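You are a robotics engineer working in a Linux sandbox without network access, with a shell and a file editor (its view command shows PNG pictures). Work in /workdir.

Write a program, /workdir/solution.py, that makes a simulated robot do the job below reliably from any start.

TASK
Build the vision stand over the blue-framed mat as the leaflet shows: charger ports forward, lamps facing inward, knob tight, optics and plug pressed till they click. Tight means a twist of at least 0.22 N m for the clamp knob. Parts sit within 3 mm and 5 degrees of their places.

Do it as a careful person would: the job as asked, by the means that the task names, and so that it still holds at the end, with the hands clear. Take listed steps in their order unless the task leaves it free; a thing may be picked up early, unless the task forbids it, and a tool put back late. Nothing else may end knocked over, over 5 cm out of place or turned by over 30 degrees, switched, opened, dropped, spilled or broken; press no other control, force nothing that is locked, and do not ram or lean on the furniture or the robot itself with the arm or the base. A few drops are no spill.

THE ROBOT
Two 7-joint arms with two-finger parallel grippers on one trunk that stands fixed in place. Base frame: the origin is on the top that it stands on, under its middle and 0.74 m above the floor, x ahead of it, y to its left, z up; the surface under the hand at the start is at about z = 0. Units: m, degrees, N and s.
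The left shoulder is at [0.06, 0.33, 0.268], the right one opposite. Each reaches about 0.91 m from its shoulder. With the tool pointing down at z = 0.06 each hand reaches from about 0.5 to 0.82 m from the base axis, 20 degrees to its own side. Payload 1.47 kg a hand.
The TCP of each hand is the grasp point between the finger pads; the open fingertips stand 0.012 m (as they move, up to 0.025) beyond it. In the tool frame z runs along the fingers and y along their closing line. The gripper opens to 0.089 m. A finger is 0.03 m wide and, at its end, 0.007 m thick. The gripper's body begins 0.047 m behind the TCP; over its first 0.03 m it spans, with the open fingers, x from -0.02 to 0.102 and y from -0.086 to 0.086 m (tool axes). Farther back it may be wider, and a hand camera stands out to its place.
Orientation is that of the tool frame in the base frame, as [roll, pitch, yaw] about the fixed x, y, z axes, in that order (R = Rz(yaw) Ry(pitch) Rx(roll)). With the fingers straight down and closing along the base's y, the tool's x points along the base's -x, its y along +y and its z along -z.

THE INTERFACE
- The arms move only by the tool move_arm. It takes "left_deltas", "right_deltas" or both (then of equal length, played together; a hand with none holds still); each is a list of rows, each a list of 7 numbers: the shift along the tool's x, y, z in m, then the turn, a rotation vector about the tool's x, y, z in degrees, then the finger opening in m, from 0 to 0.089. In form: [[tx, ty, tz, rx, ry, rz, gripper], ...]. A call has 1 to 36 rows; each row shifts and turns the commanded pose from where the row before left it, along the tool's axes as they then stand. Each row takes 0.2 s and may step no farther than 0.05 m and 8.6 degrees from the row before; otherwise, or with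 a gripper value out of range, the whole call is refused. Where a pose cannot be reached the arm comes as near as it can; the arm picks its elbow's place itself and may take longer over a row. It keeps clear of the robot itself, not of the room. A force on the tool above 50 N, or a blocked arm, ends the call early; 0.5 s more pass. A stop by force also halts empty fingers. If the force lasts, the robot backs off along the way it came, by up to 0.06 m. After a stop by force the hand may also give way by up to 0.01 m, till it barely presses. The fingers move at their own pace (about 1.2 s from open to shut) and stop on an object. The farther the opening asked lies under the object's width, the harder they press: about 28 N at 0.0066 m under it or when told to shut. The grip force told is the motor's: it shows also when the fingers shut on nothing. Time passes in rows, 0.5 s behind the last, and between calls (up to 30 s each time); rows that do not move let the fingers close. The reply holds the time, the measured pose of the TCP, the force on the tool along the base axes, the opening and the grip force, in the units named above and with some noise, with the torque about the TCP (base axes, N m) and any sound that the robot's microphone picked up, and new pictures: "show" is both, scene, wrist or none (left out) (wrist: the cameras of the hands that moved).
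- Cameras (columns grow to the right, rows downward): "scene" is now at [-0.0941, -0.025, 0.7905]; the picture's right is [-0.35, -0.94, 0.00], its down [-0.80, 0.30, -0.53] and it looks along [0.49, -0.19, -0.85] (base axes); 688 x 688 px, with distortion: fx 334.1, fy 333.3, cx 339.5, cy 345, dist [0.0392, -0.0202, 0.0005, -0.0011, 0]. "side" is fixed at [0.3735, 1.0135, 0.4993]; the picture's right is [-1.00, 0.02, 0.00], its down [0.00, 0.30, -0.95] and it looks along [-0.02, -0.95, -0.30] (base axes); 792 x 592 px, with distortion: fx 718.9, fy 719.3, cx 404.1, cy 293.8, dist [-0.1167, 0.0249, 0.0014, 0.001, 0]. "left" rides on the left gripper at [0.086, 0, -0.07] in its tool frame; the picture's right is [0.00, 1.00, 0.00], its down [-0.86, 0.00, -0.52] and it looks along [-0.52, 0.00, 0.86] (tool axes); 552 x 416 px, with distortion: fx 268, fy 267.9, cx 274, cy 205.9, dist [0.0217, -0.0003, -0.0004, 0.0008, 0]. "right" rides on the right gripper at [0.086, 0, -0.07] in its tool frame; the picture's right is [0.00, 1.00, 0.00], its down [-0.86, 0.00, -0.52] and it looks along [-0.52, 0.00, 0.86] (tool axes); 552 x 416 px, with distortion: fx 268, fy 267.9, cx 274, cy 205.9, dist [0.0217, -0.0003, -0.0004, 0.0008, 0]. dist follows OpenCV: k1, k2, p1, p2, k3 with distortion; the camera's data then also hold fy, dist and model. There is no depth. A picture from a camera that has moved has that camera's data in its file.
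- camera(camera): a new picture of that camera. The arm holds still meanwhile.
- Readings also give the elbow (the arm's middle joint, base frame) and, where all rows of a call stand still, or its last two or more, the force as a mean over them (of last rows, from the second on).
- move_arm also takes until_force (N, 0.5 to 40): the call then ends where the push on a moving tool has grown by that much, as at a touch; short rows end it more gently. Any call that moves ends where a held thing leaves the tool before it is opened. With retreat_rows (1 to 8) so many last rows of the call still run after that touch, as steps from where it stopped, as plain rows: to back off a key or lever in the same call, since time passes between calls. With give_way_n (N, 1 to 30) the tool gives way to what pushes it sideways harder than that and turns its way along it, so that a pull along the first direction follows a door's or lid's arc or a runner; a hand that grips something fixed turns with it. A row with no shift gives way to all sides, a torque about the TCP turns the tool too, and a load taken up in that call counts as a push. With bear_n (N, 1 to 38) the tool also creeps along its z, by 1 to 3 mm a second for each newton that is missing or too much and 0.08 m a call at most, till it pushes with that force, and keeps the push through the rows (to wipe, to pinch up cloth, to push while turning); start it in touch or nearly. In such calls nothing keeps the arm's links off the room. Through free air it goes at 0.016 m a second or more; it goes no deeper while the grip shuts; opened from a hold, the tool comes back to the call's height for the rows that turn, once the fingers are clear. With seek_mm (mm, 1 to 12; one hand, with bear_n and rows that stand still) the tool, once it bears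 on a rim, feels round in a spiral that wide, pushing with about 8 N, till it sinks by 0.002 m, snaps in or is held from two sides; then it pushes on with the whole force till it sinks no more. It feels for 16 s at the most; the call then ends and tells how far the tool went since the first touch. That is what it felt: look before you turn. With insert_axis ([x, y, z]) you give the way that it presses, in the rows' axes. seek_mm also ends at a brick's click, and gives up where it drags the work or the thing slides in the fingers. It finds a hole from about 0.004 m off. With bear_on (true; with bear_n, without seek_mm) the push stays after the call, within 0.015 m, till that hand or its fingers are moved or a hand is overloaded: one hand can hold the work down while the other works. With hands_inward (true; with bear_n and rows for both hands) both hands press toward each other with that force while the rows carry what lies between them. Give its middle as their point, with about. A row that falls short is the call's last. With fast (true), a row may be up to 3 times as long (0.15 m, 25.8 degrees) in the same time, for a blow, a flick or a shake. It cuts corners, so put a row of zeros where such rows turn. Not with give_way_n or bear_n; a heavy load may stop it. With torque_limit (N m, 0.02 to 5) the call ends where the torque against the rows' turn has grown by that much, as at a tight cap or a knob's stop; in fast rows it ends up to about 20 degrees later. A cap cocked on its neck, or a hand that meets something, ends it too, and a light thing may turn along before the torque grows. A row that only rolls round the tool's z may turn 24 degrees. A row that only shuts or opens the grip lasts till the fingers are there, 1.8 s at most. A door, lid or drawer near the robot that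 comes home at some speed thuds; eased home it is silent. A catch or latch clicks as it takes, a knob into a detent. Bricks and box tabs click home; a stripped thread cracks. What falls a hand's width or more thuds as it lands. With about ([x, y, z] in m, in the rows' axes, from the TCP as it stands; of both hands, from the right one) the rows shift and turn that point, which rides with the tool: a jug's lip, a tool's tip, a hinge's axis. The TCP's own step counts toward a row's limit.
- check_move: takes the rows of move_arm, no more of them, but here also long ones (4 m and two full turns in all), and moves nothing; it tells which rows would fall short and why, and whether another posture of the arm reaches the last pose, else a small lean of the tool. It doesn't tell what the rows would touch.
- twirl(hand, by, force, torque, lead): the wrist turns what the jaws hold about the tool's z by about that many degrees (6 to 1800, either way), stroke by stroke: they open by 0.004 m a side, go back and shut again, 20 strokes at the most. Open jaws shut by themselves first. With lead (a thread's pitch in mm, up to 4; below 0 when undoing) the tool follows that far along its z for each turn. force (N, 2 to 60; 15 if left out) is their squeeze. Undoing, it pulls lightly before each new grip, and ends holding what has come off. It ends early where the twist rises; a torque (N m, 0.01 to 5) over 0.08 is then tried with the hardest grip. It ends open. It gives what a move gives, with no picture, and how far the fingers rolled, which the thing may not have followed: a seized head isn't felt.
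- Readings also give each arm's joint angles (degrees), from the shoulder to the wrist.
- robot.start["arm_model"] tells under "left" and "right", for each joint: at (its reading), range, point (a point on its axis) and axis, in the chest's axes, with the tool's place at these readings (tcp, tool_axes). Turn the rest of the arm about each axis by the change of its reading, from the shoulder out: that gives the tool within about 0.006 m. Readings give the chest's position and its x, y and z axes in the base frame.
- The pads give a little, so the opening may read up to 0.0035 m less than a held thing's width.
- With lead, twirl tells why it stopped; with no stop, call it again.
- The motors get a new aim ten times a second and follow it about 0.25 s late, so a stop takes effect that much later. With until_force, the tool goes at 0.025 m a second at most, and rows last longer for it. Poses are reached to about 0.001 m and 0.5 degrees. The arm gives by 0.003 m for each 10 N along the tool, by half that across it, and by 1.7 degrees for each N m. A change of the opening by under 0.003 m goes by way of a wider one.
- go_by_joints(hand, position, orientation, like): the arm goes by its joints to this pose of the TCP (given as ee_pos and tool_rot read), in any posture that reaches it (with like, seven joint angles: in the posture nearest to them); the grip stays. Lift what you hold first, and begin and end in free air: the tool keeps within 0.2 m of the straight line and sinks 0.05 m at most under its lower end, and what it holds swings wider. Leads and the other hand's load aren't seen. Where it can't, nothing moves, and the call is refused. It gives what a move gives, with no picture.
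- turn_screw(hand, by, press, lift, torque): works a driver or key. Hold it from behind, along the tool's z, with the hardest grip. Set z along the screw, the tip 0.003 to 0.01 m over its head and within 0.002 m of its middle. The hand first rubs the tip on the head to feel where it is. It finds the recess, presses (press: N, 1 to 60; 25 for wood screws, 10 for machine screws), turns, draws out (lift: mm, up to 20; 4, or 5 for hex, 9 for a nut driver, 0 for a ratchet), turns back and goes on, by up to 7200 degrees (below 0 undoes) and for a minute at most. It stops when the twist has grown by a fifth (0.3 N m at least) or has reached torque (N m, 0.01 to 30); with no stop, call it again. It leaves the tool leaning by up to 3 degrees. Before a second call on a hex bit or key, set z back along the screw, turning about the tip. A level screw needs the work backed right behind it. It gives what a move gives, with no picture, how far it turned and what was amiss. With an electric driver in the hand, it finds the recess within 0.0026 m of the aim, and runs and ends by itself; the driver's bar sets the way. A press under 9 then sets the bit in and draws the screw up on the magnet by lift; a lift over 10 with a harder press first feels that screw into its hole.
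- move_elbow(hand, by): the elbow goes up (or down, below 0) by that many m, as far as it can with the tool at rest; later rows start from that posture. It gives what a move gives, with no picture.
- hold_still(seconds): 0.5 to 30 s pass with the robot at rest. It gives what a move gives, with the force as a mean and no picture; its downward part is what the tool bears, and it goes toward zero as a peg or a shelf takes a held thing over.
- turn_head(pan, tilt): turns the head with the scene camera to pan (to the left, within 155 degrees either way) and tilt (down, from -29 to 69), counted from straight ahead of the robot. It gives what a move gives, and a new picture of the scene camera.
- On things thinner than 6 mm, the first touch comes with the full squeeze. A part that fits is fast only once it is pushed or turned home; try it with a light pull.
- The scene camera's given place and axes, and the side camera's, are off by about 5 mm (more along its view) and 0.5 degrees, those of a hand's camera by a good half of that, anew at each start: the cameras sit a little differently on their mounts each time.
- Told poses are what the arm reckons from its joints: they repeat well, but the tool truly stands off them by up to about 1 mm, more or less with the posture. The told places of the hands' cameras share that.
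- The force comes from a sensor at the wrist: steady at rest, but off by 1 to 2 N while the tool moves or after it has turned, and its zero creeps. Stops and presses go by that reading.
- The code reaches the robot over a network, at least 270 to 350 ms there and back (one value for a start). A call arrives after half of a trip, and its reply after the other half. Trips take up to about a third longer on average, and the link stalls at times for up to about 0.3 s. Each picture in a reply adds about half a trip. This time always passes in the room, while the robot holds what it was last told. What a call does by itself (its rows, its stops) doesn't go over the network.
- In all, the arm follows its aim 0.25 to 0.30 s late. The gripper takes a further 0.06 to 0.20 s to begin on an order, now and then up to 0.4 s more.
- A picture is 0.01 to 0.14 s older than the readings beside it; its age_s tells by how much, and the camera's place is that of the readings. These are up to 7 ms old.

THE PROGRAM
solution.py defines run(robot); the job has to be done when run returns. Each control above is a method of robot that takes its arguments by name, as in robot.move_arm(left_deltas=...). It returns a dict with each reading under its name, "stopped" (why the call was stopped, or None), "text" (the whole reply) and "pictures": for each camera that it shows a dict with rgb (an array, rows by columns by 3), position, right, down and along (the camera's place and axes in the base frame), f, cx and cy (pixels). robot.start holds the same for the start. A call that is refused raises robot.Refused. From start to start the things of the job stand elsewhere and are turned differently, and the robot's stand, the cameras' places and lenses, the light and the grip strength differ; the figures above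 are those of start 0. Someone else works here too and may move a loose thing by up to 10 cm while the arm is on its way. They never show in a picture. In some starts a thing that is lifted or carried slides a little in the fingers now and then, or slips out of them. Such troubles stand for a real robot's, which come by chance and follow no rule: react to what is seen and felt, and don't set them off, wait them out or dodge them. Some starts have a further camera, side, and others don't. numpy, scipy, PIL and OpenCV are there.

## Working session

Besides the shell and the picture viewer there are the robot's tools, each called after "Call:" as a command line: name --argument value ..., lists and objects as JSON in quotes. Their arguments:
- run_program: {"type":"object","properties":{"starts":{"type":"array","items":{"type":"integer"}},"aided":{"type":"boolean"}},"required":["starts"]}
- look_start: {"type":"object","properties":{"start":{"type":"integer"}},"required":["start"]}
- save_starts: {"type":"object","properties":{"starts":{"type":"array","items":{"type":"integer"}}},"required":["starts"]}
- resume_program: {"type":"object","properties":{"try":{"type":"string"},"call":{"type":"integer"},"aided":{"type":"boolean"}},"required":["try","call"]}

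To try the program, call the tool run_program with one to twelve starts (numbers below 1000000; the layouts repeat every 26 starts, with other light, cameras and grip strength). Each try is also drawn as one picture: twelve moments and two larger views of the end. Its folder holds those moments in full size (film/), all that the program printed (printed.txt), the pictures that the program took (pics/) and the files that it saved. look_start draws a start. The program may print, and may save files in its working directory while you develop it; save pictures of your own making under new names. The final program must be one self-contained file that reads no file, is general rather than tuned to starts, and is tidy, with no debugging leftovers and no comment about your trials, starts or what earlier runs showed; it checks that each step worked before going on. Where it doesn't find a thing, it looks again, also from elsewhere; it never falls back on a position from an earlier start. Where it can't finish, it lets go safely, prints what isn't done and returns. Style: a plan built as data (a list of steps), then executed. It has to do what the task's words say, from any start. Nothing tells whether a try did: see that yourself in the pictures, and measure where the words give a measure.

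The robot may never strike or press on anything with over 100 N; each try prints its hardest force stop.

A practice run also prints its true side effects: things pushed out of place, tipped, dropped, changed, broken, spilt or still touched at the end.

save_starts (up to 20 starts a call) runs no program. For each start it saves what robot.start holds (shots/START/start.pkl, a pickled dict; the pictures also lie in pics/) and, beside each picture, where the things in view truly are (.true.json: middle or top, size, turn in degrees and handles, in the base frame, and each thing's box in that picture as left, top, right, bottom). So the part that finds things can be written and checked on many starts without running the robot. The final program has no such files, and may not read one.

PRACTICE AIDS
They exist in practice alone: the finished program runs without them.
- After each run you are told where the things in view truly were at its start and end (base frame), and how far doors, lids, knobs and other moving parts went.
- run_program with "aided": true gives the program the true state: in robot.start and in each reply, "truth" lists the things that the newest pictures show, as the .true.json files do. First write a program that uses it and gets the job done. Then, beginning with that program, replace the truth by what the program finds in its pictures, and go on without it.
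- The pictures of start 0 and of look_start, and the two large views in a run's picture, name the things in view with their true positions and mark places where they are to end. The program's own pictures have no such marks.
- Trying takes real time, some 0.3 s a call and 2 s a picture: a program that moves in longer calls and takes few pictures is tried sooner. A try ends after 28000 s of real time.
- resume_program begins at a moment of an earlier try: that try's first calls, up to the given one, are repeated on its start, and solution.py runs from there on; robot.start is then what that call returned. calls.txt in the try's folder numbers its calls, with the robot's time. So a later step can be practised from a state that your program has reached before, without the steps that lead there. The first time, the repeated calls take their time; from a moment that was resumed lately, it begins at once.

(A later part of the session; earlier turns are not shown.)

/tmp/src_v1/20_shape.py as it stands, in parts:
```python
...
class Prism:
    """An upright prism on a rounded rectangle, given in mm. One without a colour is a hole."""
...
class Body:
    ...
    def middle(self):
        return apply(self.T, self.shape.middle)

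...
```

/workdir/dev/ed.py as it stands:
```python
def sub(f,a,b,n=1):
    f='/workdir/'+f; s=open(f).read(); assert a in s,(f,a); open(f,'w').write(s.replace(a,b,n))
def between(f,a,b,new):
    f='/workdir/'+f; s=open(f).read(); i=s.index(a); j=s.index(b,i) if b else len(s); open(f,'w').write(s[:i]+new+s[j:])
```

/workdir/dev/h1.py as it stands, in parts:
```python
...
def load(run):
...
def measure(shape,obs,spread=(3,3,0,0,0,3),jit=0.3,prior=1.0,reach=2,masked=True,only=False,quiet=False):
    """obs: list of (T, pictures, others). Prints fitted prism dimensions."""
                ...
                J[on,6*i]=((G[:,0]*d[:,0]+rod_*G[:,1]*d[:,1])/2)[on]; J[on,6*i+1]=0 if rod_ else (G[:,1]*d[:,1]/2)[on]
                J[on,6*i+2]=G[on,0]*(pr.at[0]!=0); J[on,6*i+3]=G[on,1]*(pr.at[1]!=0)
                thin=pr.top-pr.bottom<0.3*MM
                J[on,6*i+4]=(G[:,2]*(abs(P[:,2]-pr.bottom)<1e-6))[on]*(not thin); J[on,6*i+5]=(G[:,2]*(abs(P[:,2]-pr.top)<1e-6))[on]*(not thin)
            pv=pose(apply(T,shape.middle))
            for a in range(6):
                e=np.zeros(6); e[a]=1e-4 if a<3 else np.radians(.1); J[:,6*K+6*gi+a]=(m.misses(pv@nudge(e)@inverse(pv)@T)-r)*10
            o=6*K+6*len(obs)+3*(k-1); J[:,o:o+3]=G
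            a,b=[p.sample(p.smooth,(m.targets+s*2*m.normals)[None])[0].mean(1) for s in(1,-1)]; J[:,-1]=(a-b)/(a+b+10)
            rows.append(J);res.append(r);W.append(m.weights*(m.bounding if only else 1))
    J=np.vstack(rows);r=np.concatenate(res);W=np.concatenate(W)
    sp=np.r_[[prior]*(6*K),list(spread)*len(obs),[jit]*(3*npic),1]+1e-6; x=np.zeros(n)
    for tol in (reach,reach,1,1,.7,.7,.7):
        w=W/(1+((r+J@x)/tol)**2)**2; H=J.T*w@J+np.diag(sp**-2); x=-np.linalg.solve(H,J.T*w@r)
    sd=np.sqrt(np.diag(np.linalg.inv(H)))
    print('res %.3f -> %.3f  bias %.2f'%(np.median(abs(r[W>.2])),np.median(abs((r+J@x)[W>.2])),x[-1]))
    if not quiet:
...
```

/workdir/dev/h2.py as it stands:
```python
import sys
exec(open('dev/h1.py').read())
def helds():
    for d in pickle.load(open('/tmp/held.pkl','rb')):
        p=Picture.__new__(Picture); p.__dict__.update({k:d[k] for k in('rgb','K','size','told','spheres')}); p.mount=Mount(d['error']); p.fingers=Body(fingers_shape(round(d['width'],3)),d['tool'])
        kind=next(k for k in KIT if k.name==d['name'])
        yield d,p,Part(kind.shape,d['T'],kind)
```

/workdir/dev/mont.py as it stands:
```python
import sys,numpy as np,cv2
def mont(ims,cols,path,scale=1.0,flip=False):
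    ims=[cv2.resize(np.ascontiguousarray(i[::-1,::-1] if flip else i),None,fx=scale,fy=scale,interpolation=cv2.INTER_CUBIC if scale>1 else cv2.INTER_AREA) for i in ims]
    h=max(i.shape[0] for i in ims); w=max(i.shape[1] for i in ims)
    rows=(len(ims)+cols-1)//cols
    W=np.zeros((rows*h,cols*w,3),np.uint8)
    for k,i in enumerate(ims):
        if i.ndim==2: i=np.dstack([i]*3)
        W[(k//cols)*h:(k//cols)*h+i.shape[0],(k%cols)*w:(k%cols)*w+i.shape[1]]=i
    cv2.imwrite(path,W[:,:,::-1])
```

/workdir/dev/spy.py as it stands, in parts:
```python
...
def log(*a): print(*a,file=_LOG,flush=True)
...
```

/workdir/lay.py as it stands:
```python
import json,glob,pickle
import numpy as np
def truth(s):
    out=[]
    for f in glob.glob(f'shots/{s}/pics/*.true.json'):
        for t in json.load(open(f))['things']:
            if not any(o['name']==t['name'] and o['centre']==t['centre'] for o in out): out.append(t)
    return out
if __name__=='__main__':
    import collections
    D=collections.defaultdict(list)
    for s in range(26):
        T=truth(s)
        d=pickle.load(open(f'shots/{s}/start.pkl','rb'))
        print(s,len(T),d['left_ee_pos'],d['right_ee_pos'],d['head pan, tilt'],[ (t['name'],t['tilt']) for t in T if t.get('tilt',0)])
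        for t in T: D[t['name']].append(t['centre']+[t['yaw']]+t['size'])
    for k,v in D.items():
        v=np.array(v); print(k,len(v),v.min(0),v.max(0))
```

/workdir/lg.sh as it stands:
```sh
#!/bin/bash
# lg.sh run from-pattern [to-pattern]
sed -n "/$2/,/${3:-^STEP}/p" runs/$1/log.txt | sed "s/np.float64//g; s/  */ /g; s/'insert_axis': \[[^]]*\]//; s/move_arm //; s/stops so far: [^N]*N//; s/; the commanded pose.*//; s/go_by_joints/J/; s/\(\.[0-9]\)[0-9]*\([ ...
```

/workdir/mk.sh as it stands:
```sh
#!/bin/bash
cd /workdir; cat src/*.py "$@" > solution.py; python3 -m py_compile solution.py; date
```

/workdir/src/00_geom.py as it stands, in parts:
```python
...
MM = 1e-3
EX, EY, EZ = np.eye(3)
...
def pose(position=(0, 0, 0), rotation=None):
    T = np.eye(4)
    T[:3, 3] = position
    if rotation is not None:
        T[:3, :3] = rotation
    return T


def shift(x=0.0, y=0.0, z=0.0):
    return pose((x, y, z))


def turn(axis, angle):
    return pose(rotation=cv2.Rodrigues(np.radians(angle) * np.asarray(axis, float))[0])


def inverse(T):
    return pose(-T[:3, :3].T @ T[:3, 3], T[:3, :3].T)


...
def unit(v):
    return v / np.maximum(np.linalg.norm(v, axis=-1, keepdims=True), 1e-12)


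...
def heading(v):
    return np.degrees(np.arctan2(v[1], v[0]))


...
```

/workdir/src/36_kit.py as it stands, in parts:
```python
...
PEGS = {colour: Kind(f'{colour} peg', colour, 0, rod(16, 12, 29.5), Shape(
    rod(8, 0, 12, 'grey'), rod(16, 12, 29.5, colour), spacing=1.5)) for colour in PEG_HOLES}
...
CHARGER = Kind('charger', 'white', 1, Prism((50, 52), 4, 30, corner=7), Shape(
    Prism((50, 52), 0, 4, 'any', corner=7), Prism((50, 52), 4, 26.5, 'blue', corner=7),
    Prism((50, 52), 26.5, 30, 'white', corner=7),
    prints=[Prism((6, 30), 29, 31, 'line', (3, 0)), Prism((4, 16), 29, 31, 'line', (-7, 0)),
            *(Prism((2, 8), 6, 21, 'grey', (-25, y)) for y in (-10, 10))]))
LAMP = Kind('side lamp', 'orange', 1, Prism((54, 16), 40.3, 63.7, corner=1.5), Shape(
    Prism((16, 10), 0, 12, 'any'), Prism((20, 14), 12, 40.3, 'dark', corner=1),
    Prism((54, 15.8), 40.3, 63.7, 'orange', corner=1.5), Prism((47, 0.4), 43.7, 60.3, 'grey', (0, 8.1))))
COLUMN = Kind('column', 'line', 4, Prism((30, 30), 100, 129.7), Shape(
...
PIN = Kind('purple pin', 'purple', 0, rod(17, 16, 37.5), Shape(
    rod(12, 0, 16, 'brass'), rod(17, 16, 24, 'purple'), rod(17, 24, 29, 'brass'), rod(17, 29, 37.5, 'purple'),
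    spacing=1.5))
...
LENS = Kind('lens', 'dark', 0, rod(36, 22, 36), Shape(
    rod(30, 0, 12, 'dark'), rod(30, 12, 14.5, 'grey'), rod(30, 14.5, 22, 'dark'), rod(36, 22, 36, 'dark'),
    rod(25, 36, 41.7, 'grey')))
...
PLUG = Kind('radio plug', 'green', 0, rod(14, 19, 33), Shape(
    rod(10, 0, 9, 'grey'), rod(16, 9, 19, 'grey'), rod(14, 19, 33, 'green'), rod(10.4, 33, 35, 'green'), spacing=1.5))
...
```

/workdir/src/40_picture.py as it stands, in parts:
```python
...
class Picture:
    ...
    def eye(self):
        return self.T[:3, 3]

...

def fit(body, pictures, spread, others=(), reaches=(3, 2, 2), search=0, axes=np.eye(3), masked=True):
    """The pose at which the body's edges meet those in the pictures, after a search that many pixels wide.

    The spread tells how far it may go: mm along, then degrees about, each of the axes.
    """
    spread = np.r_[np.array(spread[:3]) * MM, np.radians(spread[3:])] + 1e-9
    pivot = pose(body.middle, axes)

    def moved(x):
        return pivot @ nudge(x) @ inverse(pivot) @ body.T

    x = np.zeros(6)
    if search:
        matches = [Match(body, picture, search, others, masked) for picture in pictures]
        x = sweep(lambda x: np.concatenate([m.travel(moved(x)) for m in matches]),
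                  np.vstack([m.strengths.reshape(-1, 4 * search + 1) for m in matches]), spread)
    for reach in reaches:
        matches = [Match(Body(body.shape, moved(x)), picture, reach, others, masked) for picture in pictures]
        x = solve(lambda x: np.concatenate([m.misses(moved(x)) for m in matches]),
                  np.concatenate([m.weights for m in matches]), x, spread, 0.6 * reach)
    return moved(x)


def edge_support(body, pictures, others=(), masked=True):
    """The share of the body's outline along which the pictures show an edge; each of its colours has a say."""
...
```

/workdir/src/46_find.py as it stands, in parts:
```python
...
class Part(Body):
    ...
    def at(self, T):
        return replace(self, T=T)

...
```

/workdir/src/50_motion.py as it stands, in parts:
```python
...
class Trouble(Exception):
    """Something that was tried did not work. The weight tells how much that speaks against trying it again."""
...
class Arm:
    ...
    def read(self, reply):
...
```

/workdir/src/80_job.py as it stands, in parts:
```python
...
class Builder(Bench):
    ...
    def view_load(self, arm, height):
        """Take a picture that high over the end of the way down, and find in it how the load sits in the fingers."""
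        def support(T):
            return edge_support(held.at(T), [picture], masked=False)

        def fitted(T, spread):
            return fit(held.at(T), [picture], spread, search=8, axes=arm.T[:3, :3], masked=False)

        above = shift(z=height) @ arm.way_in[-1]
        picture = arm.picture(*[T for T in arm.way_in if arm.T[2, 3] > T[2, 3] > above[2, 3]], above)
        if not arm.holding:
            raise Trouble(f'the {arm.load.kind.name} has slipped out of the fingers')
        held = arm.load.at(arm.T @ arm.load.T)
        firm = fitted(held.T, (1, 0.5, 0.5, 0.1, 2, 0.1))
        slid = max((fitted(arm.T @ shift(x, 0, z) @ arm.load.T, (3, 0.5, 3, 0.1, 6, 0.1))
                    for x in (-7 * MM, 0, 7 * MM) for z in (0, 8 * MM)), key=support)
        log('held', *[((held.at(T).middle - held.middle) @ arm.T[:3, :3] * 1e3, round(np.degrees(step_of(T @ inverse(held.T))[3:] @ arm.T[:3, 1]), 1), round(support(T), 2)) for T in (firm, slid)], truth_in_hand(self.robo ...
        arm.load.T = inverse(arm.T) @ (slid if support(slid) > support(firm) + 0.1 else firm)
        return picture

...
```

View /workdir/pics/a.png

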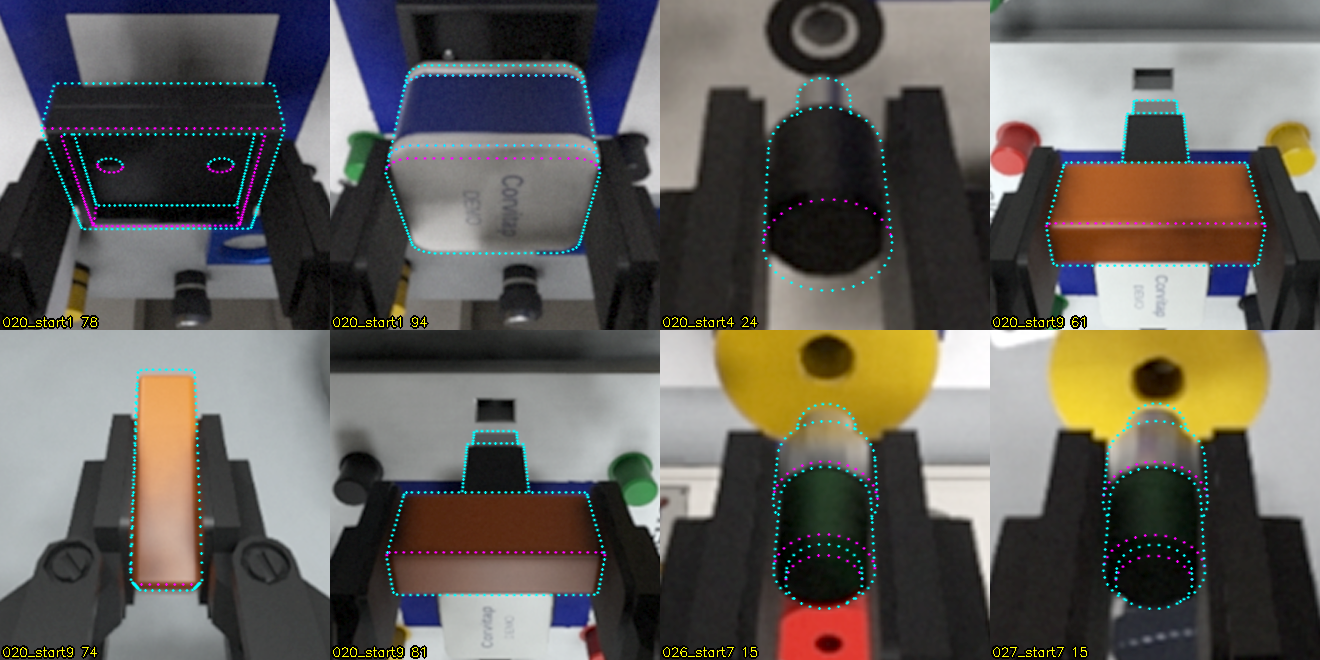

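```bash
cd /workdir && export OMP_NUM_THREADS=1 OPENBLAS_NUM_THREADS=1 && grep -n "axes=" src/*.py; cat src/00_geom.py; cat > /tmp/e.py <<'E'
exec(open('dev/ed.py').read())
sub('src/40_picture.py',"search=0, axes=np.eye(3), masked=True):","search=0, pivot=None, masked=True):")
sub('src/40_picture.py',"mm along, then degrees about, each of the axes.","mm along, then degrees about, each axis of the pivot, by default its middle.")
sub('src/40_picture.py',"    pivot = pose(body.middle, axes)\n","    pivot = pose(body.middle) if pivot is None else pivot\n")
E
python3 /tmp/e.py; cat > /tmp/a.py <<'E'
exec(open('dev/h2.py').read())
R={}
for d,p,h in helds():
    if not d['truth']: continue
    tool=d['tool']
    sup=lambda T:edge_support(h.at(T),[p],masked=False)
    y=tool[:3,1]; x=unit(np.cross(y,-EZ)); piv=pose(tool[:3,3],np.c_[x,y,np.cross(x,y)])
    F=lambda T,s,pv:fit(h.at(T),[p],s,search=8,pivot=pv,masked=False)
    mid=pose(h.middle,tool[:3,:3])
    res={'prior':h.T,'firm':F(h.T,(1,.5,.5,.1,2,.1),mid),'firm2':F(h.T,(.7,.5,.5,.1,1,.1),piv),
      'slid':max((F(pose(z*piv[:3,2])@h.T,(1,.5,3,.1,4,.1),piv) for z in(0,5e-3,1e-2)),key=sup),
      'slid2':max((F(pose(z*piv[:3,2])@h.T,(.5,.5,3,.1,2,.1),piv) for z in(0,5e-3,1e-2)),key=sup)}
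    row={}
    for k,T in res.items():
        b=h.at(T); row[k]=np.r_[((b.middle-d['truth']['centre'])@piv[:3,:3]*1e3)[[0,2]],b.tilt-d['truth']['tilt'],sup(T)]; R.setdefault(k,[]).append(row[k])
    if max(abs(r[:2]).max() for r in row.values())>2.2 or max(abs(r[2]) for r in row.values())>3.2 or row['slid'][3]>row['firm2'][3]+.1: print(d['run'],d['name'][-8:].ljust(8),d['truth']['tilt'],*[str(np.round(r,1)[:3]).replace('  ',' ')+'%.2f'%r[3] for r in row.values()])
for k,v in R.items(): v=np.array(v); print(k,v.mean(0),np.sqrt((v**2).mean(0)),abs(v).max(0))
E
python3 /tmp/a.py
```

```text
src/40_picture.py:210:def fit(body, pictures, spread, others=(), reaches=(3, 2, 2), search=0, axes=np.eye(3), masked=True):
src/80_job.py:121:            return fit(held.at(T), [picture], spread, search=8, axes=arm.T[:3, :3], masked=False)
import gc
import heapq
import itertools
from collections import Counter
from contextlib import contextmanager, suppress
from dataclasses import dataclass, field, replace
from functools import cache, cached_property, lru_cache

import cv2
import numpy as np
from scipy import ndimage
from scipy.spatial import cKDTree
from scipy.spatial.transform import Rotation

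MM = 1e-3
EX, EY, EZ = np.eye(3)


# ---------------------------------------------------------------- geometry
# A pose is a 4 x 4 matrix. Lengths are in metres and angles in degrees.

def pose(position=(0, 0, 0), rotation=None):
    T = np.eye(4)
    T[:3, 3] = position
    if rotation is not None:
        T[:3, :3] = rotation
    return T


def shift(x=0.0, y=0.0, z=0.0):
    return pose((x, y, z))


def turn(axis, angle):
    return pose(rotation=cv2.Rodrigues(np.radians(angle) * np.asarray(axis, float))[0])


def inverse(T):
    return pose(-T[:3, :3].T @ T[:3, 3], T[:3, :3].T)


def apply(T, points):
    return np.asarray(points) @ T[:3, :3].T + T[:3, 3]


def unit(v):
    return v / np.maximum(np.linalg.norm(v, axis=-1, keepdims=True), 1e-12)


def nudge(step):
    """The pose for a small step: a shift, then a rotation vector in radians."""
    return pose(step[:3], cv2.Rodrigues(np.asarray(step[3:6], float))[0])


def step_of(T):
    return np.r_[T[:3, 3], Rotation.from_matrix(T[:3, :3]).as_rotvec()]


def apart(A, B):
    """Distance and angle between two poses."""
    step = step_of(inverse(A) @ B)
    return np.linalg.norm(step[:3]), np.degrees(np.linalg.norm(step[3:]))


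def close(A, B, distance, angle):
    return bool(np.all(np.less(apart(A, B), (distance, angle))))


def angle_between(a, b):
    return np.degrees(np.arccos(np.clip(unit(a) @ unit(b), -1, 1)))


def heading(v):
    return np.degrees(np.arctan2(v[1], v[0]))


def wrap(angle):
    return (angle + 180) % 360 - 180


def lattice(low, high, cell):
    """Points at z = 0 on a square grid between two corners."""
    return np.mgrid[low[0]:high[0]:cell, low[1]:high[1]:cell, 0:1].reshape(3, -1).T


020_start1 lack peg 0 [ 2.3 -0.  0.1]0.65 [ 2.2 -0.2 1.1]0.65 [ 2.2 -0.2 0.4]0.63 [1.9 0.9 1.2]0.65 [2.1 0.8 0.4]0.66
020_start1 charger  3 [ 0.4 -1.6 -2.9]0.82 [ 0.8 -1. -2.7]0.79 [ 0.8 -1. -2.7]0.78 [-1.9 1.2 0.1]0.93 [-1.8 1.1 0. ]0.93
020_start1 amp knob 0 [-1.9 -0.3 0.2]0.82 [-2.2 -0.1 0.2]0.83 [-2.2 -0.1 0.1]0.83 [-2.4 0.1 0.2]0.83 [-2.2 -0.  0.1]0.83
020_start14 lack peg 90 [ 0.7 0.9 -0.5]0.39 [-0.6 0.9 -1.8]0.57 [-0.5 0.7 -0. ]0.61 [-1.7 1.6 4.5]0.45 [-0.5 0.6 1.7]0.53
020_start14 llow peg 1 [-1.7 0.6 -0.4]0.71 [-2.3 0.4 1.4]0.71 [-2.5 0.5 0.6]0.70 [-2.9 0.8 1.8]0.72 [-2.7 0.7 1.4]0.71
020_start14 reen peg 1 [-2.4 0.6 -0.8]0.68 [-2.1 0.6 -0.5]0.68 [-1.9 0.5 -0.7]0.70 [-1.5 0.6 0.2]0.65 [-1.9 0.6 0.1]0.68
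020_start14 charger  1 [-1.5 0.2 -0.6]0.93 [-2.3 0.6 -0.2]0.91 [-2.4 0.7 -0.2]0.91 [-2.4 0.7 -0.3]0.91 [-2.3 0.6 -0.2]0.91
020_start14 ide lamp 0 [0.8 0.3 0.2]0.57 [0.6 1. 0.9]0.60 [0.6 0.9 0.9]0.59 [0.1 3.4 0.9]0.72 [0. 3.9 0.9]0.71
020_start17 lack peg 1 [ 0.2 1.6 -0.7]0.84 [-0.3 2. -0.9]0.84 [-0.4 1.8 -0.9]0.84 [-0.4 2. -0.8]0.84 [-0.3 2.4 -0.5]0.84
020_start17 red peg  1 [-1.5 1.7 -0.9]0.64 [-2.5 1.5 -0.6]0.76 [-2.4 1.4 -0.4]0.76 [-2.1 1. -0.1]0.74 [-2.  0.9 -0.1]0.74
020_start2 lack peg 0 [-1.1 0.  0.1]0.78 [-1.7 0.3 2. ]0.78 [-1.8 0.5 1.3]0.78 [-2.4 1.1 1.9]0.78 [-2.2 0.9 2. ]0.78
020_start2 llow peg 0 [-1.4 2.1 0.1]0.74 [-1.9 2.4 0.3]0.77 [-2.  2.2 0.1]0.75 [-2.  2.2 0.1]0.78 [-1.8 2.8 0.3]0.75
020_start2 reen peg 0 [-1.5 0.  0.4]0.78 [-1.7 0.5 2.5]0.79 [-1.8 0.6 1.6]0.81 [-2.8 1.7 2.2]0.79 [-2.5 1.5 2.2]0.81
020_start2 red peg  0 [ 1. -0.3 0.3]0.84 [0.8 0.1 1.9]0.86 [0.9 0. 0.3]0.85 [-1.  0.7 3.7]0.85 [-0.5 0.6 3.1]0.84
020_start2 ide lamp 0 [0.4 0.2 0.2]0.72 [-0.2 1.5 0.6]0.79 [-0.1 1.4 0.7]0.77 [-0.6 2.3 0.3]0.79 [-0.4 2.1 0.5]0.79
020_start2 ng light 0 [-2.2 0.5 0.2]0.80 [-2.4 0.8 0.2]0.81 [-2.4 0.7 0.2]0.81 [-2.6 1.1 0.2]0.81 [-2.4 0.8 0.2]0.81
020_start4 lack peg 0 [ 0.8 -2.4 0.2]0.50 [ 1.2 -1.9 2.5]0.75 [ 1.2 -1.9 0. ]0.70 [-1.1 1.  2.4]0.73 [-0.6 0.5 2.2]0.75
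020_start4 llow peg 1 [-2.2 0.9 -0.8]0.75 [-3.1 1.  0.4]0.77 [-3.1 1.1 0.1]0.77 [-3.5 1.5 0.6]0.79 [-3.4 1.4 0.7]0.79
020_start5 llow peg 0 [-0.4 0.  0.2]0.66 [-0.4 0.3 2.3]0.73 [-0.5 0.4 0.8]0.72 [-2.1 2.5 2.2]0.73 [-1.5 1.9 2.2]0.75
020_start5 red peg  0 [ 0.3 -0.1 0.2]0.81 [0.2 0.2 1.4]0.82 [ 0.1 -0.  0.6]0.85 [1.1 2.7 0.8]0.82 [0.5 1. 0.9]0.82
020_start7 reen peg 0 [-0.8 -0.1 0.2]0.67 [-1.8 0.1 2.2]0.83 [-1.9 0.2 1.2]0.81 [-2.5 0.9 2.4]0.82 [-2.3 0.6 2.4]0.83
020_start7 red peg  0 [-0.5 0.  0.2]0.69 [-1.5 -0.1 1.4]0.78 [-1.6 -0.  0.9]0.78 [-2.3 0.5 2.5]0.76 [-1.9 0.1 2.2]0.78
020_start7 ide lamp 90 [-0.5 0.7 -0. ]0.85 [-0.4 1.1 1. ]0.89 [-0.4 1.2 0.6]0.89 [-1.  2.4 -0.3]0.88 [-0.9 2.2 -0.2]0.88
020_start7 ide lamp 0 [1. 0.5 0.1]0.57 [0.7 2.1 0.7]0.89 [0.5 1.3 0.7]0.89 [1.3 4.3 0.1]0.90 [1.2 3.6 0.3]0.90
020_start7 lens     0 [-1. -0.8 0.3]0.68 [-2.  0.4 1. ]0.72 [-2.  0.4 1. ]0.72 [-2.4 1.  0.8]0.72 [-2.3 0.8 1.1]0.72
020_start9 red peg  0 [-0.4 0.6 0.4]0.72 [-1.1 0.8 2.8]0.76 [-1.2 0.8 1.6]0.73 [-2.4 2.3 3. ]0.78 [-1.7 1.5 2.9]0.73
020_start9 ide lamp 0 [ 0.3 -0.1 0.4]0.86 [ 0.1 -0.5 0.5]0.63 [-0.4 0.4 0.4]0.81 [-2.9 1.  7. ]0.69 [-1.  1.4 0.6]0.85
020_start9 ide lamp 0 [0.6 0.4 0.1]0.50 [-0.1 1.2 1.6]0.81 [-0.9 0.8 0.6]0.80 [3.2 5.7 4.1]0.80 [1.8 4.6 1.8]0.79
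020_start9 ide lamp 0 [-0.6 0.9 0.4]0.84 [-1.5 0.8 0.2]0.71 [-1.1 0.4 0.2]0.65 [-3.3 3.4 0.7]0.84 [-0.6 -0.3 0.4]0.62
021_start7 ng light 6 [-1.3 0.7 -5.8]0.39 [-0.9 0.1 -0.2]0.81 [-1.7 1. -5.9]0.39 [-1.9 1.5 -1.2]0.67 [-2.5 2.2 -1.7]0.67
prior [-0.21  0.09 -0.08  0.73] [0.93 0.68 0.7  0.74] [2.39 2.35 5.76 0.96]
firm [-0.54  0.27  0.52  0.77] [1.09 0.75 1.11 0.78] [3.1  2.43 2.79 0.95]
firm2 [-0.56  0.28  0.24  0.77] [1.1  0.72 0.88 0.78] [3.12 2.18 5.88 0.94]
slid [-0.87  0.74  0.76  0.78] [1.4  1.29 1.4  0.79] [3.52 5.71 6.95 0.95]
slid2 [-0.69  0.57  0.61  0.78] [1.2  1.12 1.1  0.78] [3.43 4.56 3.07 0.95]
```

```bash
cd /workdir && export OMP_NUM_THREADS=1 OPENBLAS_NUM_THREADS=1 && grep -h -A12 "STEP side lamp" runs/020*/log.txt | grep -c width; for r in runs/020*; do awk '/^STEP/{s=$2" "$3} /^width/{print s, $2, w} {if(match($0,/ w [0-9.]+/)) w=substr($0,RSTART+3,RLENGTH-3)}' $r/log.txt; done | grep -E "lamp|plug|red peg" | sort | awk '{printf "%s %s(%s) ", $2,$3,$4}'; echo; sed -i 's/p.sample(p.smooth,(m.targets+s\*2\*m.normals)/p.sample(p.smooth(),(m.pixels+s*2*m.normals)/' dev/h1.py; cat > /tmp/a.py <<'E'
exec(open('dev/h2.py').read())
H=list(helds())
for k in [PEGS['red'],PEGS['green'],PEGS['yellow'],LAMP,PLUG,CHARGER,LENS,PIN]:
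    obs=[(h.T,[p],[]) for d,p,h in H if h.kind is k]
    print(k.name,len(obs)); measure(k.shape,obs,spread=(.4,.4,.2,.3,.3,.3),jit=0.05,masked=False)
E
python3 /tmp/a.py
```

```text
6
collar -0.3(25.7) collar -0.5(25.5) collar -0.5(25.5) collar -0.7(25.3) collar -0.8(25.2) collar 0.1(26.1) knob -0.3(33.7) knob -0.3(33.7) knob -0.7(33.3) knob -0.7(33.3) knob 0.0(34.0) knob 0.0(34.0) plug -0.1(13.9) plug -0.1(13.9) plug 0.0(14.0) plug 0.1(14.1) plug 0.1(14.1) peg -0.1(15.9) peg -0.1(15.9) peg -0.1(15.9) peg -0.2(15.8) peg -0.3(15.7) peg -0.4(15.6) peg -3.4(15.6) peg 0.0(16.0) peg 0.0(16.0) peg 0.0(16.0) lamp -0.1(15.9) lamp -0.1(15.9) lamp -0.1(53.9) lamp -0.1(53.9) lamp 0.0(16.0) lamp 0.0(16.0) lamp 0.0(54.0) lamp 0.0(54.0) lamp 0.0(54.0) lamp 0.0(54.0) lamp 0.0(54.0) lamp 0.1(54.1) lamp 0.1(54.1) lamp 0.1(54.1) lamp 0.1(54.1) 
red peg 9
res 0.844 -> 0.218  bias 0.62
   grey sx 8>7.55 z0 0>1.08
   red sx 16>15.26 z0 12>12.32 z1 29.5>29.59
green peg 8
res 0.734 -> 0.223  bias 1.32
   grey sx 8>7.27 z0 0>0.68
   green sx 16>15.00 z0 12>12.24 z1 29.5>29.22
yellow peg 9
res 0.744 -> 0.196  bias 0.13
   grey sx 8>7.85 z0 0>0.90
   yellow sx 16>15.99 z0 12>12.37 z1 29.5>29.13
side lamp 14
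res 0.679 -> 0.219  bias 0.37
   any sx 16>16.23 sy 10>9.90 z0 0>0.20 z1 12>12.37
   dark sx 20>20.12 sy 14>13.41 z0 12>12.04 z1 40.3>40.26
   orange sx 54>53.87 sy 15.8>15.64 z0 40.3>40.66 z1 63.7>63.19
   grey sx 47>46.43 y 8.1>8.14 z0 43.7>43.23 z1 60.3>60.58
radio plug 8
res 0.810 -> 0.193  bias 0.60
   grey sx 10>9.65 z0 0>1.05
   grey z1 19>19.40
   green sx 14>13.85 z0 19>18.38 z1 33>33.10
   green sx 10.4>9.87 z0 33>32.39 z1 35>35.15
charger 8
res 0.808 -> 0.217  bias -0.14
   any sx 50>50.08 sy 52>52.16 z0 0>0.10
   blue sx 50>49.80 sy 52>51.81 z0 4>3.77
   white sx 50>49.43 sy 52>51.54 z0 26.5>26.03 z1 30>29.58
lens 11
res 0.599 -> 0.171  bias 0.63
   dark sx 30>29.63 z0 0>0.73
   grey sx 30>30.32 z0 12>12.29
   dark sx 30>29.49 z0 14.5>14.64
   dark sx 36>35.07 z0 22>21.50 z1 36>35.81
   grey sx 25>25.10 z0 36>35.83 z1 41.7>40.99
purple pin 6
res 0.477 -> 0.161  bias 0.49
   brass sx 12>11.78 z0 0>0.74
   purple sx 17>16.48 z0 16>16.13
   brass z0 24>23.94
   purple sx 17>16.79 z0 29>29.06 z1 37.5>37.11
```

```bash
cd /workdir && export OMP_NUM_THREADS=1 OPENBLAS_NUM_THREADS=1 && cat > /tmp/e.py <<'E'
exec(open('dev/ed.py').read())
sub('src/36_kit.py',"Prism((20, 14), 12, 40.3, 'dark', corner=1),\n    Prism((54, 15.8), 40.3, 63.7, 'orange', corner=1.5)","Prism((20, 13.6), 12, 40.6, 'dark', corner=1),\n    Prism((53.8, 15.6), 40.6, 63.3, 'orange', corner=1.5)")
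E
python3 /tmp/e.py; cat > /tmp/a.py <<'E'
exec(open('dev/h2.py').read())
R={}
for d,p,h0 in helds():
  if not d['truth']: continue
  for fake in (0,1):
    tool=d['tool']
    h=h0.at(shift(z=fake*np.random.uniform(3e-3,9e-3))@tool@turn(EY,fake*np.random.uniform(-3,3))@inverse(tool)@h0.T)
    sup=lambda T:edge_support(h.at(T),[p],masked=False)
    y=tool[:3,1]; x=unit(np.cross(y,-EZ)); piv=pose(tool[:3,3],np.c_[x,y,np.cross(x,y)])
    F=lambda T,s:fit(h.at(T),[p],s,search=8,pivot=piv,masked=False)
    res={'prior':h.T,'firm':F(h.T,(.25,.4,.2,.1,.5,.1)),
      'slid':max((F(pose(z*piv[:3,2])@h.T,(.2,.4,3,.1,3,.1)) for z in(0,5e-3,1e-2)),key=sup)}
    res['pick']=res['slid'] if sup(res['slid'])>sup(res['firm'])+.1 else res['firm']
    row={}
    for k,T in res.items():
        b=h.at(T); row[k]=np.r_[((b.middle-d['truth']['centre'])@piv[:3,:3]*1e3)[[0,2]],b.tilt-d['truth']['tilt'],sup(T)]; R.setdefault((k,fake),[]).append(row[k])
    r=row['pick']
    if abs(r[:2]).max()>2.6 or abs(r[2])>3.2 or (res['pick'] is res['slid'])!=fake: print(fake,d['run'],d['name'][-8:].ljust(8),d['truth']['tilt'],*[str(np.round(r,1)[:3]).replace('  ',' ')+'%.2f'%r[3] for r in list(row.values())[:3]])
for k,v in R.items(): v=np.array(v); print(k,v.mean(0),np.sqrt((v**2).mean(0)),abs(v).max(0))
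E
python3 /tmp/a.py
```

```text
0 020_start1 lack peg 90 [ 0.1 1.6 -0.3]0.25 [-0.2 1.4 0.1]0.51 [ 0.8 -0.6 -2.4]0.64
1 020_start1 lack peg 0 [ 3. -3.4 1.8]0.33 [ 3. -3.4 1.8]0.30 [3.8 0.4 4.3]0.64
0 020_start1 charger  3 [ 0.4 -1.6 -2.9]0.82 [ 1. -1.2 -2.4]0.78 [-1.6 1.  0.1]0.93
1 020_start14 lack peg 90 [-0.2 -3.3 2. ]0.07 [-0.2 -3.3 2. ]0.07 [-2.  1.9 5.7]0.46
0 020_start14 lack peg 1 [ 0.2 -1.1 -0.7]0.47 [ 0.2 -1. -0.7]0.54 [-0.6 0.2 0.6]0.72
1 020_start14 llow peg 1 [-0.5 -3.2 1. ]0.17 [-0.3 -3.1 1.2]0.23 [-2.7 0.7 1.5]0.72
1 020_start14 reen peg 1 [-3.4 -4.9 1.8]0.20 [-3.4 -4.8 1.8]0.21 [-3.7 0.1 3. ]0.72
1 020_start14 ide lamp 0 [ 0.2 -4.2 1.4]0.22 [ 1.7 -4.  1.1]0.58 [0.4 3. 0.9]0.75
1 020_start14 column   1 [ 0.8 -3.8 1.3]0.71 [-0.2 -3.9 0.3]0.80 [-0.7 0.3 -0.5]0.88
1 020_start17 lack peg 1 [ 0.7 -3.  1.2]0.10 [ 0.6 -3.  1.2]0.07 [-0.2 2.7 -0.9]0.84
1 020_start17 charger  0 [-0.9 -7.9 1.3]0.03 [-1. -7.8 1.1]0.18 [0.1 1.8 3.4]0.94
1 020_start17 column   0 [ 3. -4.9 2.2]0.76 [ 1.9 -4.9 0.9]0.82 [ 1.3 -0.6 0.1]0.89
1 020_start2 llow peg 0 [-0.9 -5.9 1.9]0.19 [-0.8 -5.9 2. ]0.20 [-1.6 3.4 0.1]0.76
1 020_start2 red peg  0 [ 2.1 -7.  2. ]0.13 [ 2.1 -7.1 1.9]0.13 [-0.8 0.7 3.5]0.85
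0 020_start4 lack peg 0 [ 0.8 -2.4 0.2]0.50 [ 1.1 -2.3 0.4]0.49 [-0.6 0.5 2.7]0.74
0 020_start4 llow peg 1 [-2.2 0.9 -0.8]0.75 [-2.7 0.8 -0.4]0.78 [-3.3 1.3 1. ]0.78
1 020_start4 llow peg 1 [-1.8 -4.9 -0.1]0.17 [-1.8 -4.9 -0.1]0.20 [-3.3 1.2 0.9]0.79
1 020_start7 ide lamp 0 [-0. -3.3 1.8]0.43 [-0.7 -3.2 1.9]0.43 [1. 3.2 0.3]0.88
0 020_start9 ide lamp 0 [0.6 0.6 0.1]0.56 [0.4 0.6 0. ]0.62 [0.1 2.5 0.9]0.80
1 020_start9 ide lamp 0 [ 1.5 -3.9 2.1]0.45 [ 1.5 -3.8 2. ]0.48 [1. 3.1 1.1]0.80
1 020_start9 column   1 [ 2.4 -9.3 0.6]0.50 [ 1.7 -9.3 -0.3]0.75 [ 0.5 -0.7 -0.3]0.80
0 021_start7 ng light 6 [-1.3 0.7 -5.8]0.39 [-1.4 0.8 -5.9]0.39 [-3.  2.8 -2. ]0.68
1 021_start7 ng light 6 [-2. -5.9 -4.1]0.15 [-1.7 -5.6 -3.6]0.19 [-2.8 2.5 -1.8]0.68
('prior', 0) [-0.21  0.11 -0.08  0.73] [0.93 0.69 0.7  0.75] [2.39 2.35 5.76 0.96]
('firm', 0) [-0.36  0.12  0.08  0.77] [0.99 0.67 0.75 0.77] [2.73 2.29 5.91 0.95]
('slid', 0) [-0.63  0.47  0.79  0.78] [1.14 0.98 1.36 0.79] [3.32 3.4  4.75 0.94]
('pick', 0) [-0.4   0.18  0.14  0.78] [1.02 0.69 0.62 0.78] [2.96 2.77 2.65 0.95]
('prior', 1) [-0.16 -5.77  1.2   0.28] [1.26 6.04 1.67 0.32] [3.36 9.62 4.12 0.79]
('firm', 1) [-0.1  -5.75  1.16  0.31] [1.25 6.03 1.66 0.36] [3.35 9.66 3.61 0.82]
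('slid', 1) [-0.57  0.42  0.79  0.78] [1.18 0.98 1.47 0.79] [3.79 3.4  5.74 0.94]
('pick', 1) [-0.55  0.29  0.81  0.78] [1.19 1.37 1.47 0.79] [3.79 9.28 5.74 0.94]
```

```bash
cd /workdir && cat > /tmp/e.py <<'E'
exec(open('dev/ed.py').read())
between('src/80_job.py','''        """Take a picture that high over''',"        log('held'",'''        """Take a picture that high over the end of the way down, and find in it how the load sits in the fingers."""
        def misfit(T):
            return 1 - edge_support(held.at(T), [picture], masked=False)

        def fitted(slide, spread):
            start = held.at(pose(slide * pads[:3, 2]) @ held.T)
            return fit(start, [picture], spread, search=8, pivot=pads, masked=False)

        above = shift(z=height) @ arm.way_in[-1]
        picture = arm.picture(*[T for T in arm.way_in if arm.T[2, 3] > T[2, 3] > above[2, 3]], above)
        if not arm.holding:
            raise Trouble(f'the {arm.load.kind.name} has slipped out of the fingers')
        held = arm.load.at(arm.T @ arm.load.T)
        pads = arm.T @ turn(EY, heading(-arm.T[2, [2, 0]]))
        firm = fitted(0, (0.25, 0.4, 0.2, 0.1, 0.5, 0.1))
        slid = min((fitted(slide * MM, (0.2, 0.4, 3, 0.1, 3, 0.1)) for slide in (0, 5, 10)), key=misfit)
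''')
sub('src/80_job.py',"round(support(T), 2)) for T in (firm, slid)]","round(1 - misfit(T), 2)) for T in (firm, slid)]")
sub('src/80_job.py',"(slid if support(slid) > support(firm) + 0.1 else firm)","(slid if misfit(slid) < 0.7 * misfit(firm) else firm)")
E
python3 /tmp/e.py; sed -n '/def view_load/,/return picture/p' src/80_job.py | cut -c1-130 | tail -8; W=150 ./lg.sh 026_start7 "STEP radio" "^seated" | tail -24; grep -h -A90 "STEP radio" runs/02[0-6]*/log.txt | grep "^seated" | cut -c1-200
```

```text
            raise Trouble(f'the {arm.load.kind.name} has slipped out of the fingers')
        held = arm.load.at(arm.T @ arm.load.T)
        pads = arm.T @ turn(EY, heading(-arm.T[2, [2, 0]]))
        firm = fitted(0, (0.25, 0.4, 0.2, 0.1, 0.5, 0.1))
        slid = min((fitted(slide * MM, (0.2, 0.4, 3, 0.1, 3, 0.1)) for slide in (0, 5, 10)), key=misfit)
        log('held', *[((held.at(T).middle - held.middle) @ arm.T[:3, :3] * 1e3, round(np.degrees(step_of(T @ inverse(held.T))[3:] 
        arm.load.T = inverse(arm.T) @ (slid if misfit(slid) < 0.7 * misfit(firm) else firm)
        return picture
recheck radio plug [0. 0.] 0.53 [294.85 161.45 23.58] ('TRUE', [0.295, 0.161, 0.023], 130.0, 0, [0.005, 0.04])
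 #80 r 9r {'until_force': 5} t 1550.4 p [294.6 160.9 49.1] F [ 0. 0. -0.2] M [-0.01 -0.01 0.01] w 27.9 0.0 
short [0. 0.21]
 #81 r 3r t 1552.5 p [294.6 160.9 49.1] F [-0.1 -0.4 0. ] M [ 0.05 -0.02 0.01] w 13.9 21.0 
width -0.1
 #82 r 3r {'until_force': 15} t 1553.9 p [294.7 160.9 64.7] F [-0.2 0. -0.4] M [ 0. -0.02 -0.01] w 13.9 20.9 
 #83 r 7r t 1556.1 p [293.5 160.6 149.3] F [-0.3 0.1 -0.1] M [-0.01 -0.03 -0.01] w 13.9 20.6 
 #84 J r t 1558.1 p [285.4 -55.5 331.2] F [-0.1 0.1 -0.2] M [-0.02 0. -0.04] w 13.9 20.6 dq0 q[ 51 -24 0 123 0 81 -130]
 #85 r 4r t 1559.8 p [284.6 -54.9 282.4] F [-0.3 0. -0.1] M [-0.01 -0.02 -0.03] w 13.9 20.4 
 #86 r 1r {'show': 'wrist'} t 1560.8 p [284.7 -54.8 282.6] F [-0.2 -0.1 -0.1] M [ 0. -0.01 -0.03] w 13.9 20.5 
held (array([-0.43, -0.16, -0.09]), (-0.8), (0.54)) (array([-0.29, -0.15, -0.28]), (-1.2), (0.53)) ('TRUE', array([-0.3, -0.9, 1.3]), 0) 
host [-1.74 0.97 -0.18 0. -0. -0. ] 0.86
 #87 r 5r t 1563.3 p [283.9 -54.6 267.5] F [-0.4 0.1 -0.1] M [-0.02 -0.03 -0.02] w 13.9 20.7 
 #88 r 13r {'until_force': 4} t 1565.7 p [283.9 -55. 260.3] F [ 0.3 -0.2 0.6] M [0. 0.04 0. ] w 13.9 20.9 stopped in row 8 (right hand): the force on 
 #89 r 36r {'until_force': 7} t 1568.8 p [283.5 -54.5 258.8] F [ 0.3 -0.2 0.6] M [-0.01 0.02 0. ] w 13.9 20.4 stopped in row 12 (right hand): the forc
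short [-0.39 0.35 5.6 ]
 #90 r 5r {'bear_n': 9, 'seek_mm': 4, } t 1573.7 p [284.4 -55. 254.2] F [0.1 0. 1. ] M [-0.03 -0.09 0. ] w 13.9 21.4 the right tool went since the fir
short [ 0.51 -0.15 1. ]
short [ 0.51 -0.15 1. ]
 #91 r 3r t 1575.6 p [284.2 -55.1 253.9] F [-0.1 0.1 -0.1] M [-0.03 -0.01 0. ] w 27.9 0.1 
 #92 r 3r t 1577.0 p [283.9 -55. 299.1] F [-0.2 0.2 -0.4] M [-0.04 -0.03 0. ] w 27.9 0.1 
 #93 r 1r {'show': 'wrist'} t 1578.0 p [284. -54.9 298.8] F [-0.2 0.1 -0.1] M [-0.03 -0.05 -0.01] w 27.9 0.0 
 #94 r 3r t 1579.7 p [285.7 -56.5 331.6] F [ 0. 0. -0.2] M [ 0. 0. -0.01] w 27.9 0.1 
seated [ 0.07 0.07 1.26 -0.01 0.02 -0. ] 0.61 True [283.81 -54.28 228.02] ('TRUE', [0.284, -0.055, 0.228], 76.0, 3, [0.21, 0.246]) 
seated [-0.41  0.8  -0.5   0.01 -0.02 -0.  ] 0.74 True [283.81 -57.67 227.84] ('TRUE', [0.283, -0.056, 0.228], 94.0, 0, [0.21, 0.245]) 
seated [ 0.18  0.09  1.47 -0.02  0.02 -0.  ] 0.69 True [ 333.92 -304.96  227.64] ('TRUE', [0.334, -0.305, 0.228], -175.0, 1, [0.211, 0.246]) 
seated [ 1.4   1.33  2.15 -0.07  0.04 -0.  ] 0.67 True [ 333.8  -105.24  228.93] ('TRUE', [0.334, -0.102, 0.228], -105.0, 0, [0.21, 0.245]) 
seated [-0.01 -0.04  1.89  0.01  0.04  0.  ] 0.61 True [283.37 -55.24 227.75] ('TRUE', [0.284, -0.056, 0.228], 87.0, 2, [0.21, 0.246]) 
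seated [-0.71  1.19  0.91 -0.07  0.01 -0.  ] 0.7 True [282.58 -53.8  228.24] ('TRUE', [0.283, -0.054, 0.228], -144.0, 1, [0.21, 0.245]) 
seated [ 0.07  0.07  1.26 -0.01  0.02 -0.  ] 0.61 True [283.81 -54.28 228.02] ('TRUE', [0.284, -0.055, 0.228], 76.0, 3, [0.21, 0.246]) 
```

```bash
cd /workdir && ./mk.sh dev/spy.py; free -m; df -h /workdir | tail -1; du -sh runs
```

```text
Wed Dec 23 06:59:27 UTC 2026
               total        used        free      shared  buff/cache   available
Mem:            3984         362        3108          13         738        3621
Swap:              0           0           0
/dev/vda        252G  4.1G   78G   6% /
2.5G	runs
```

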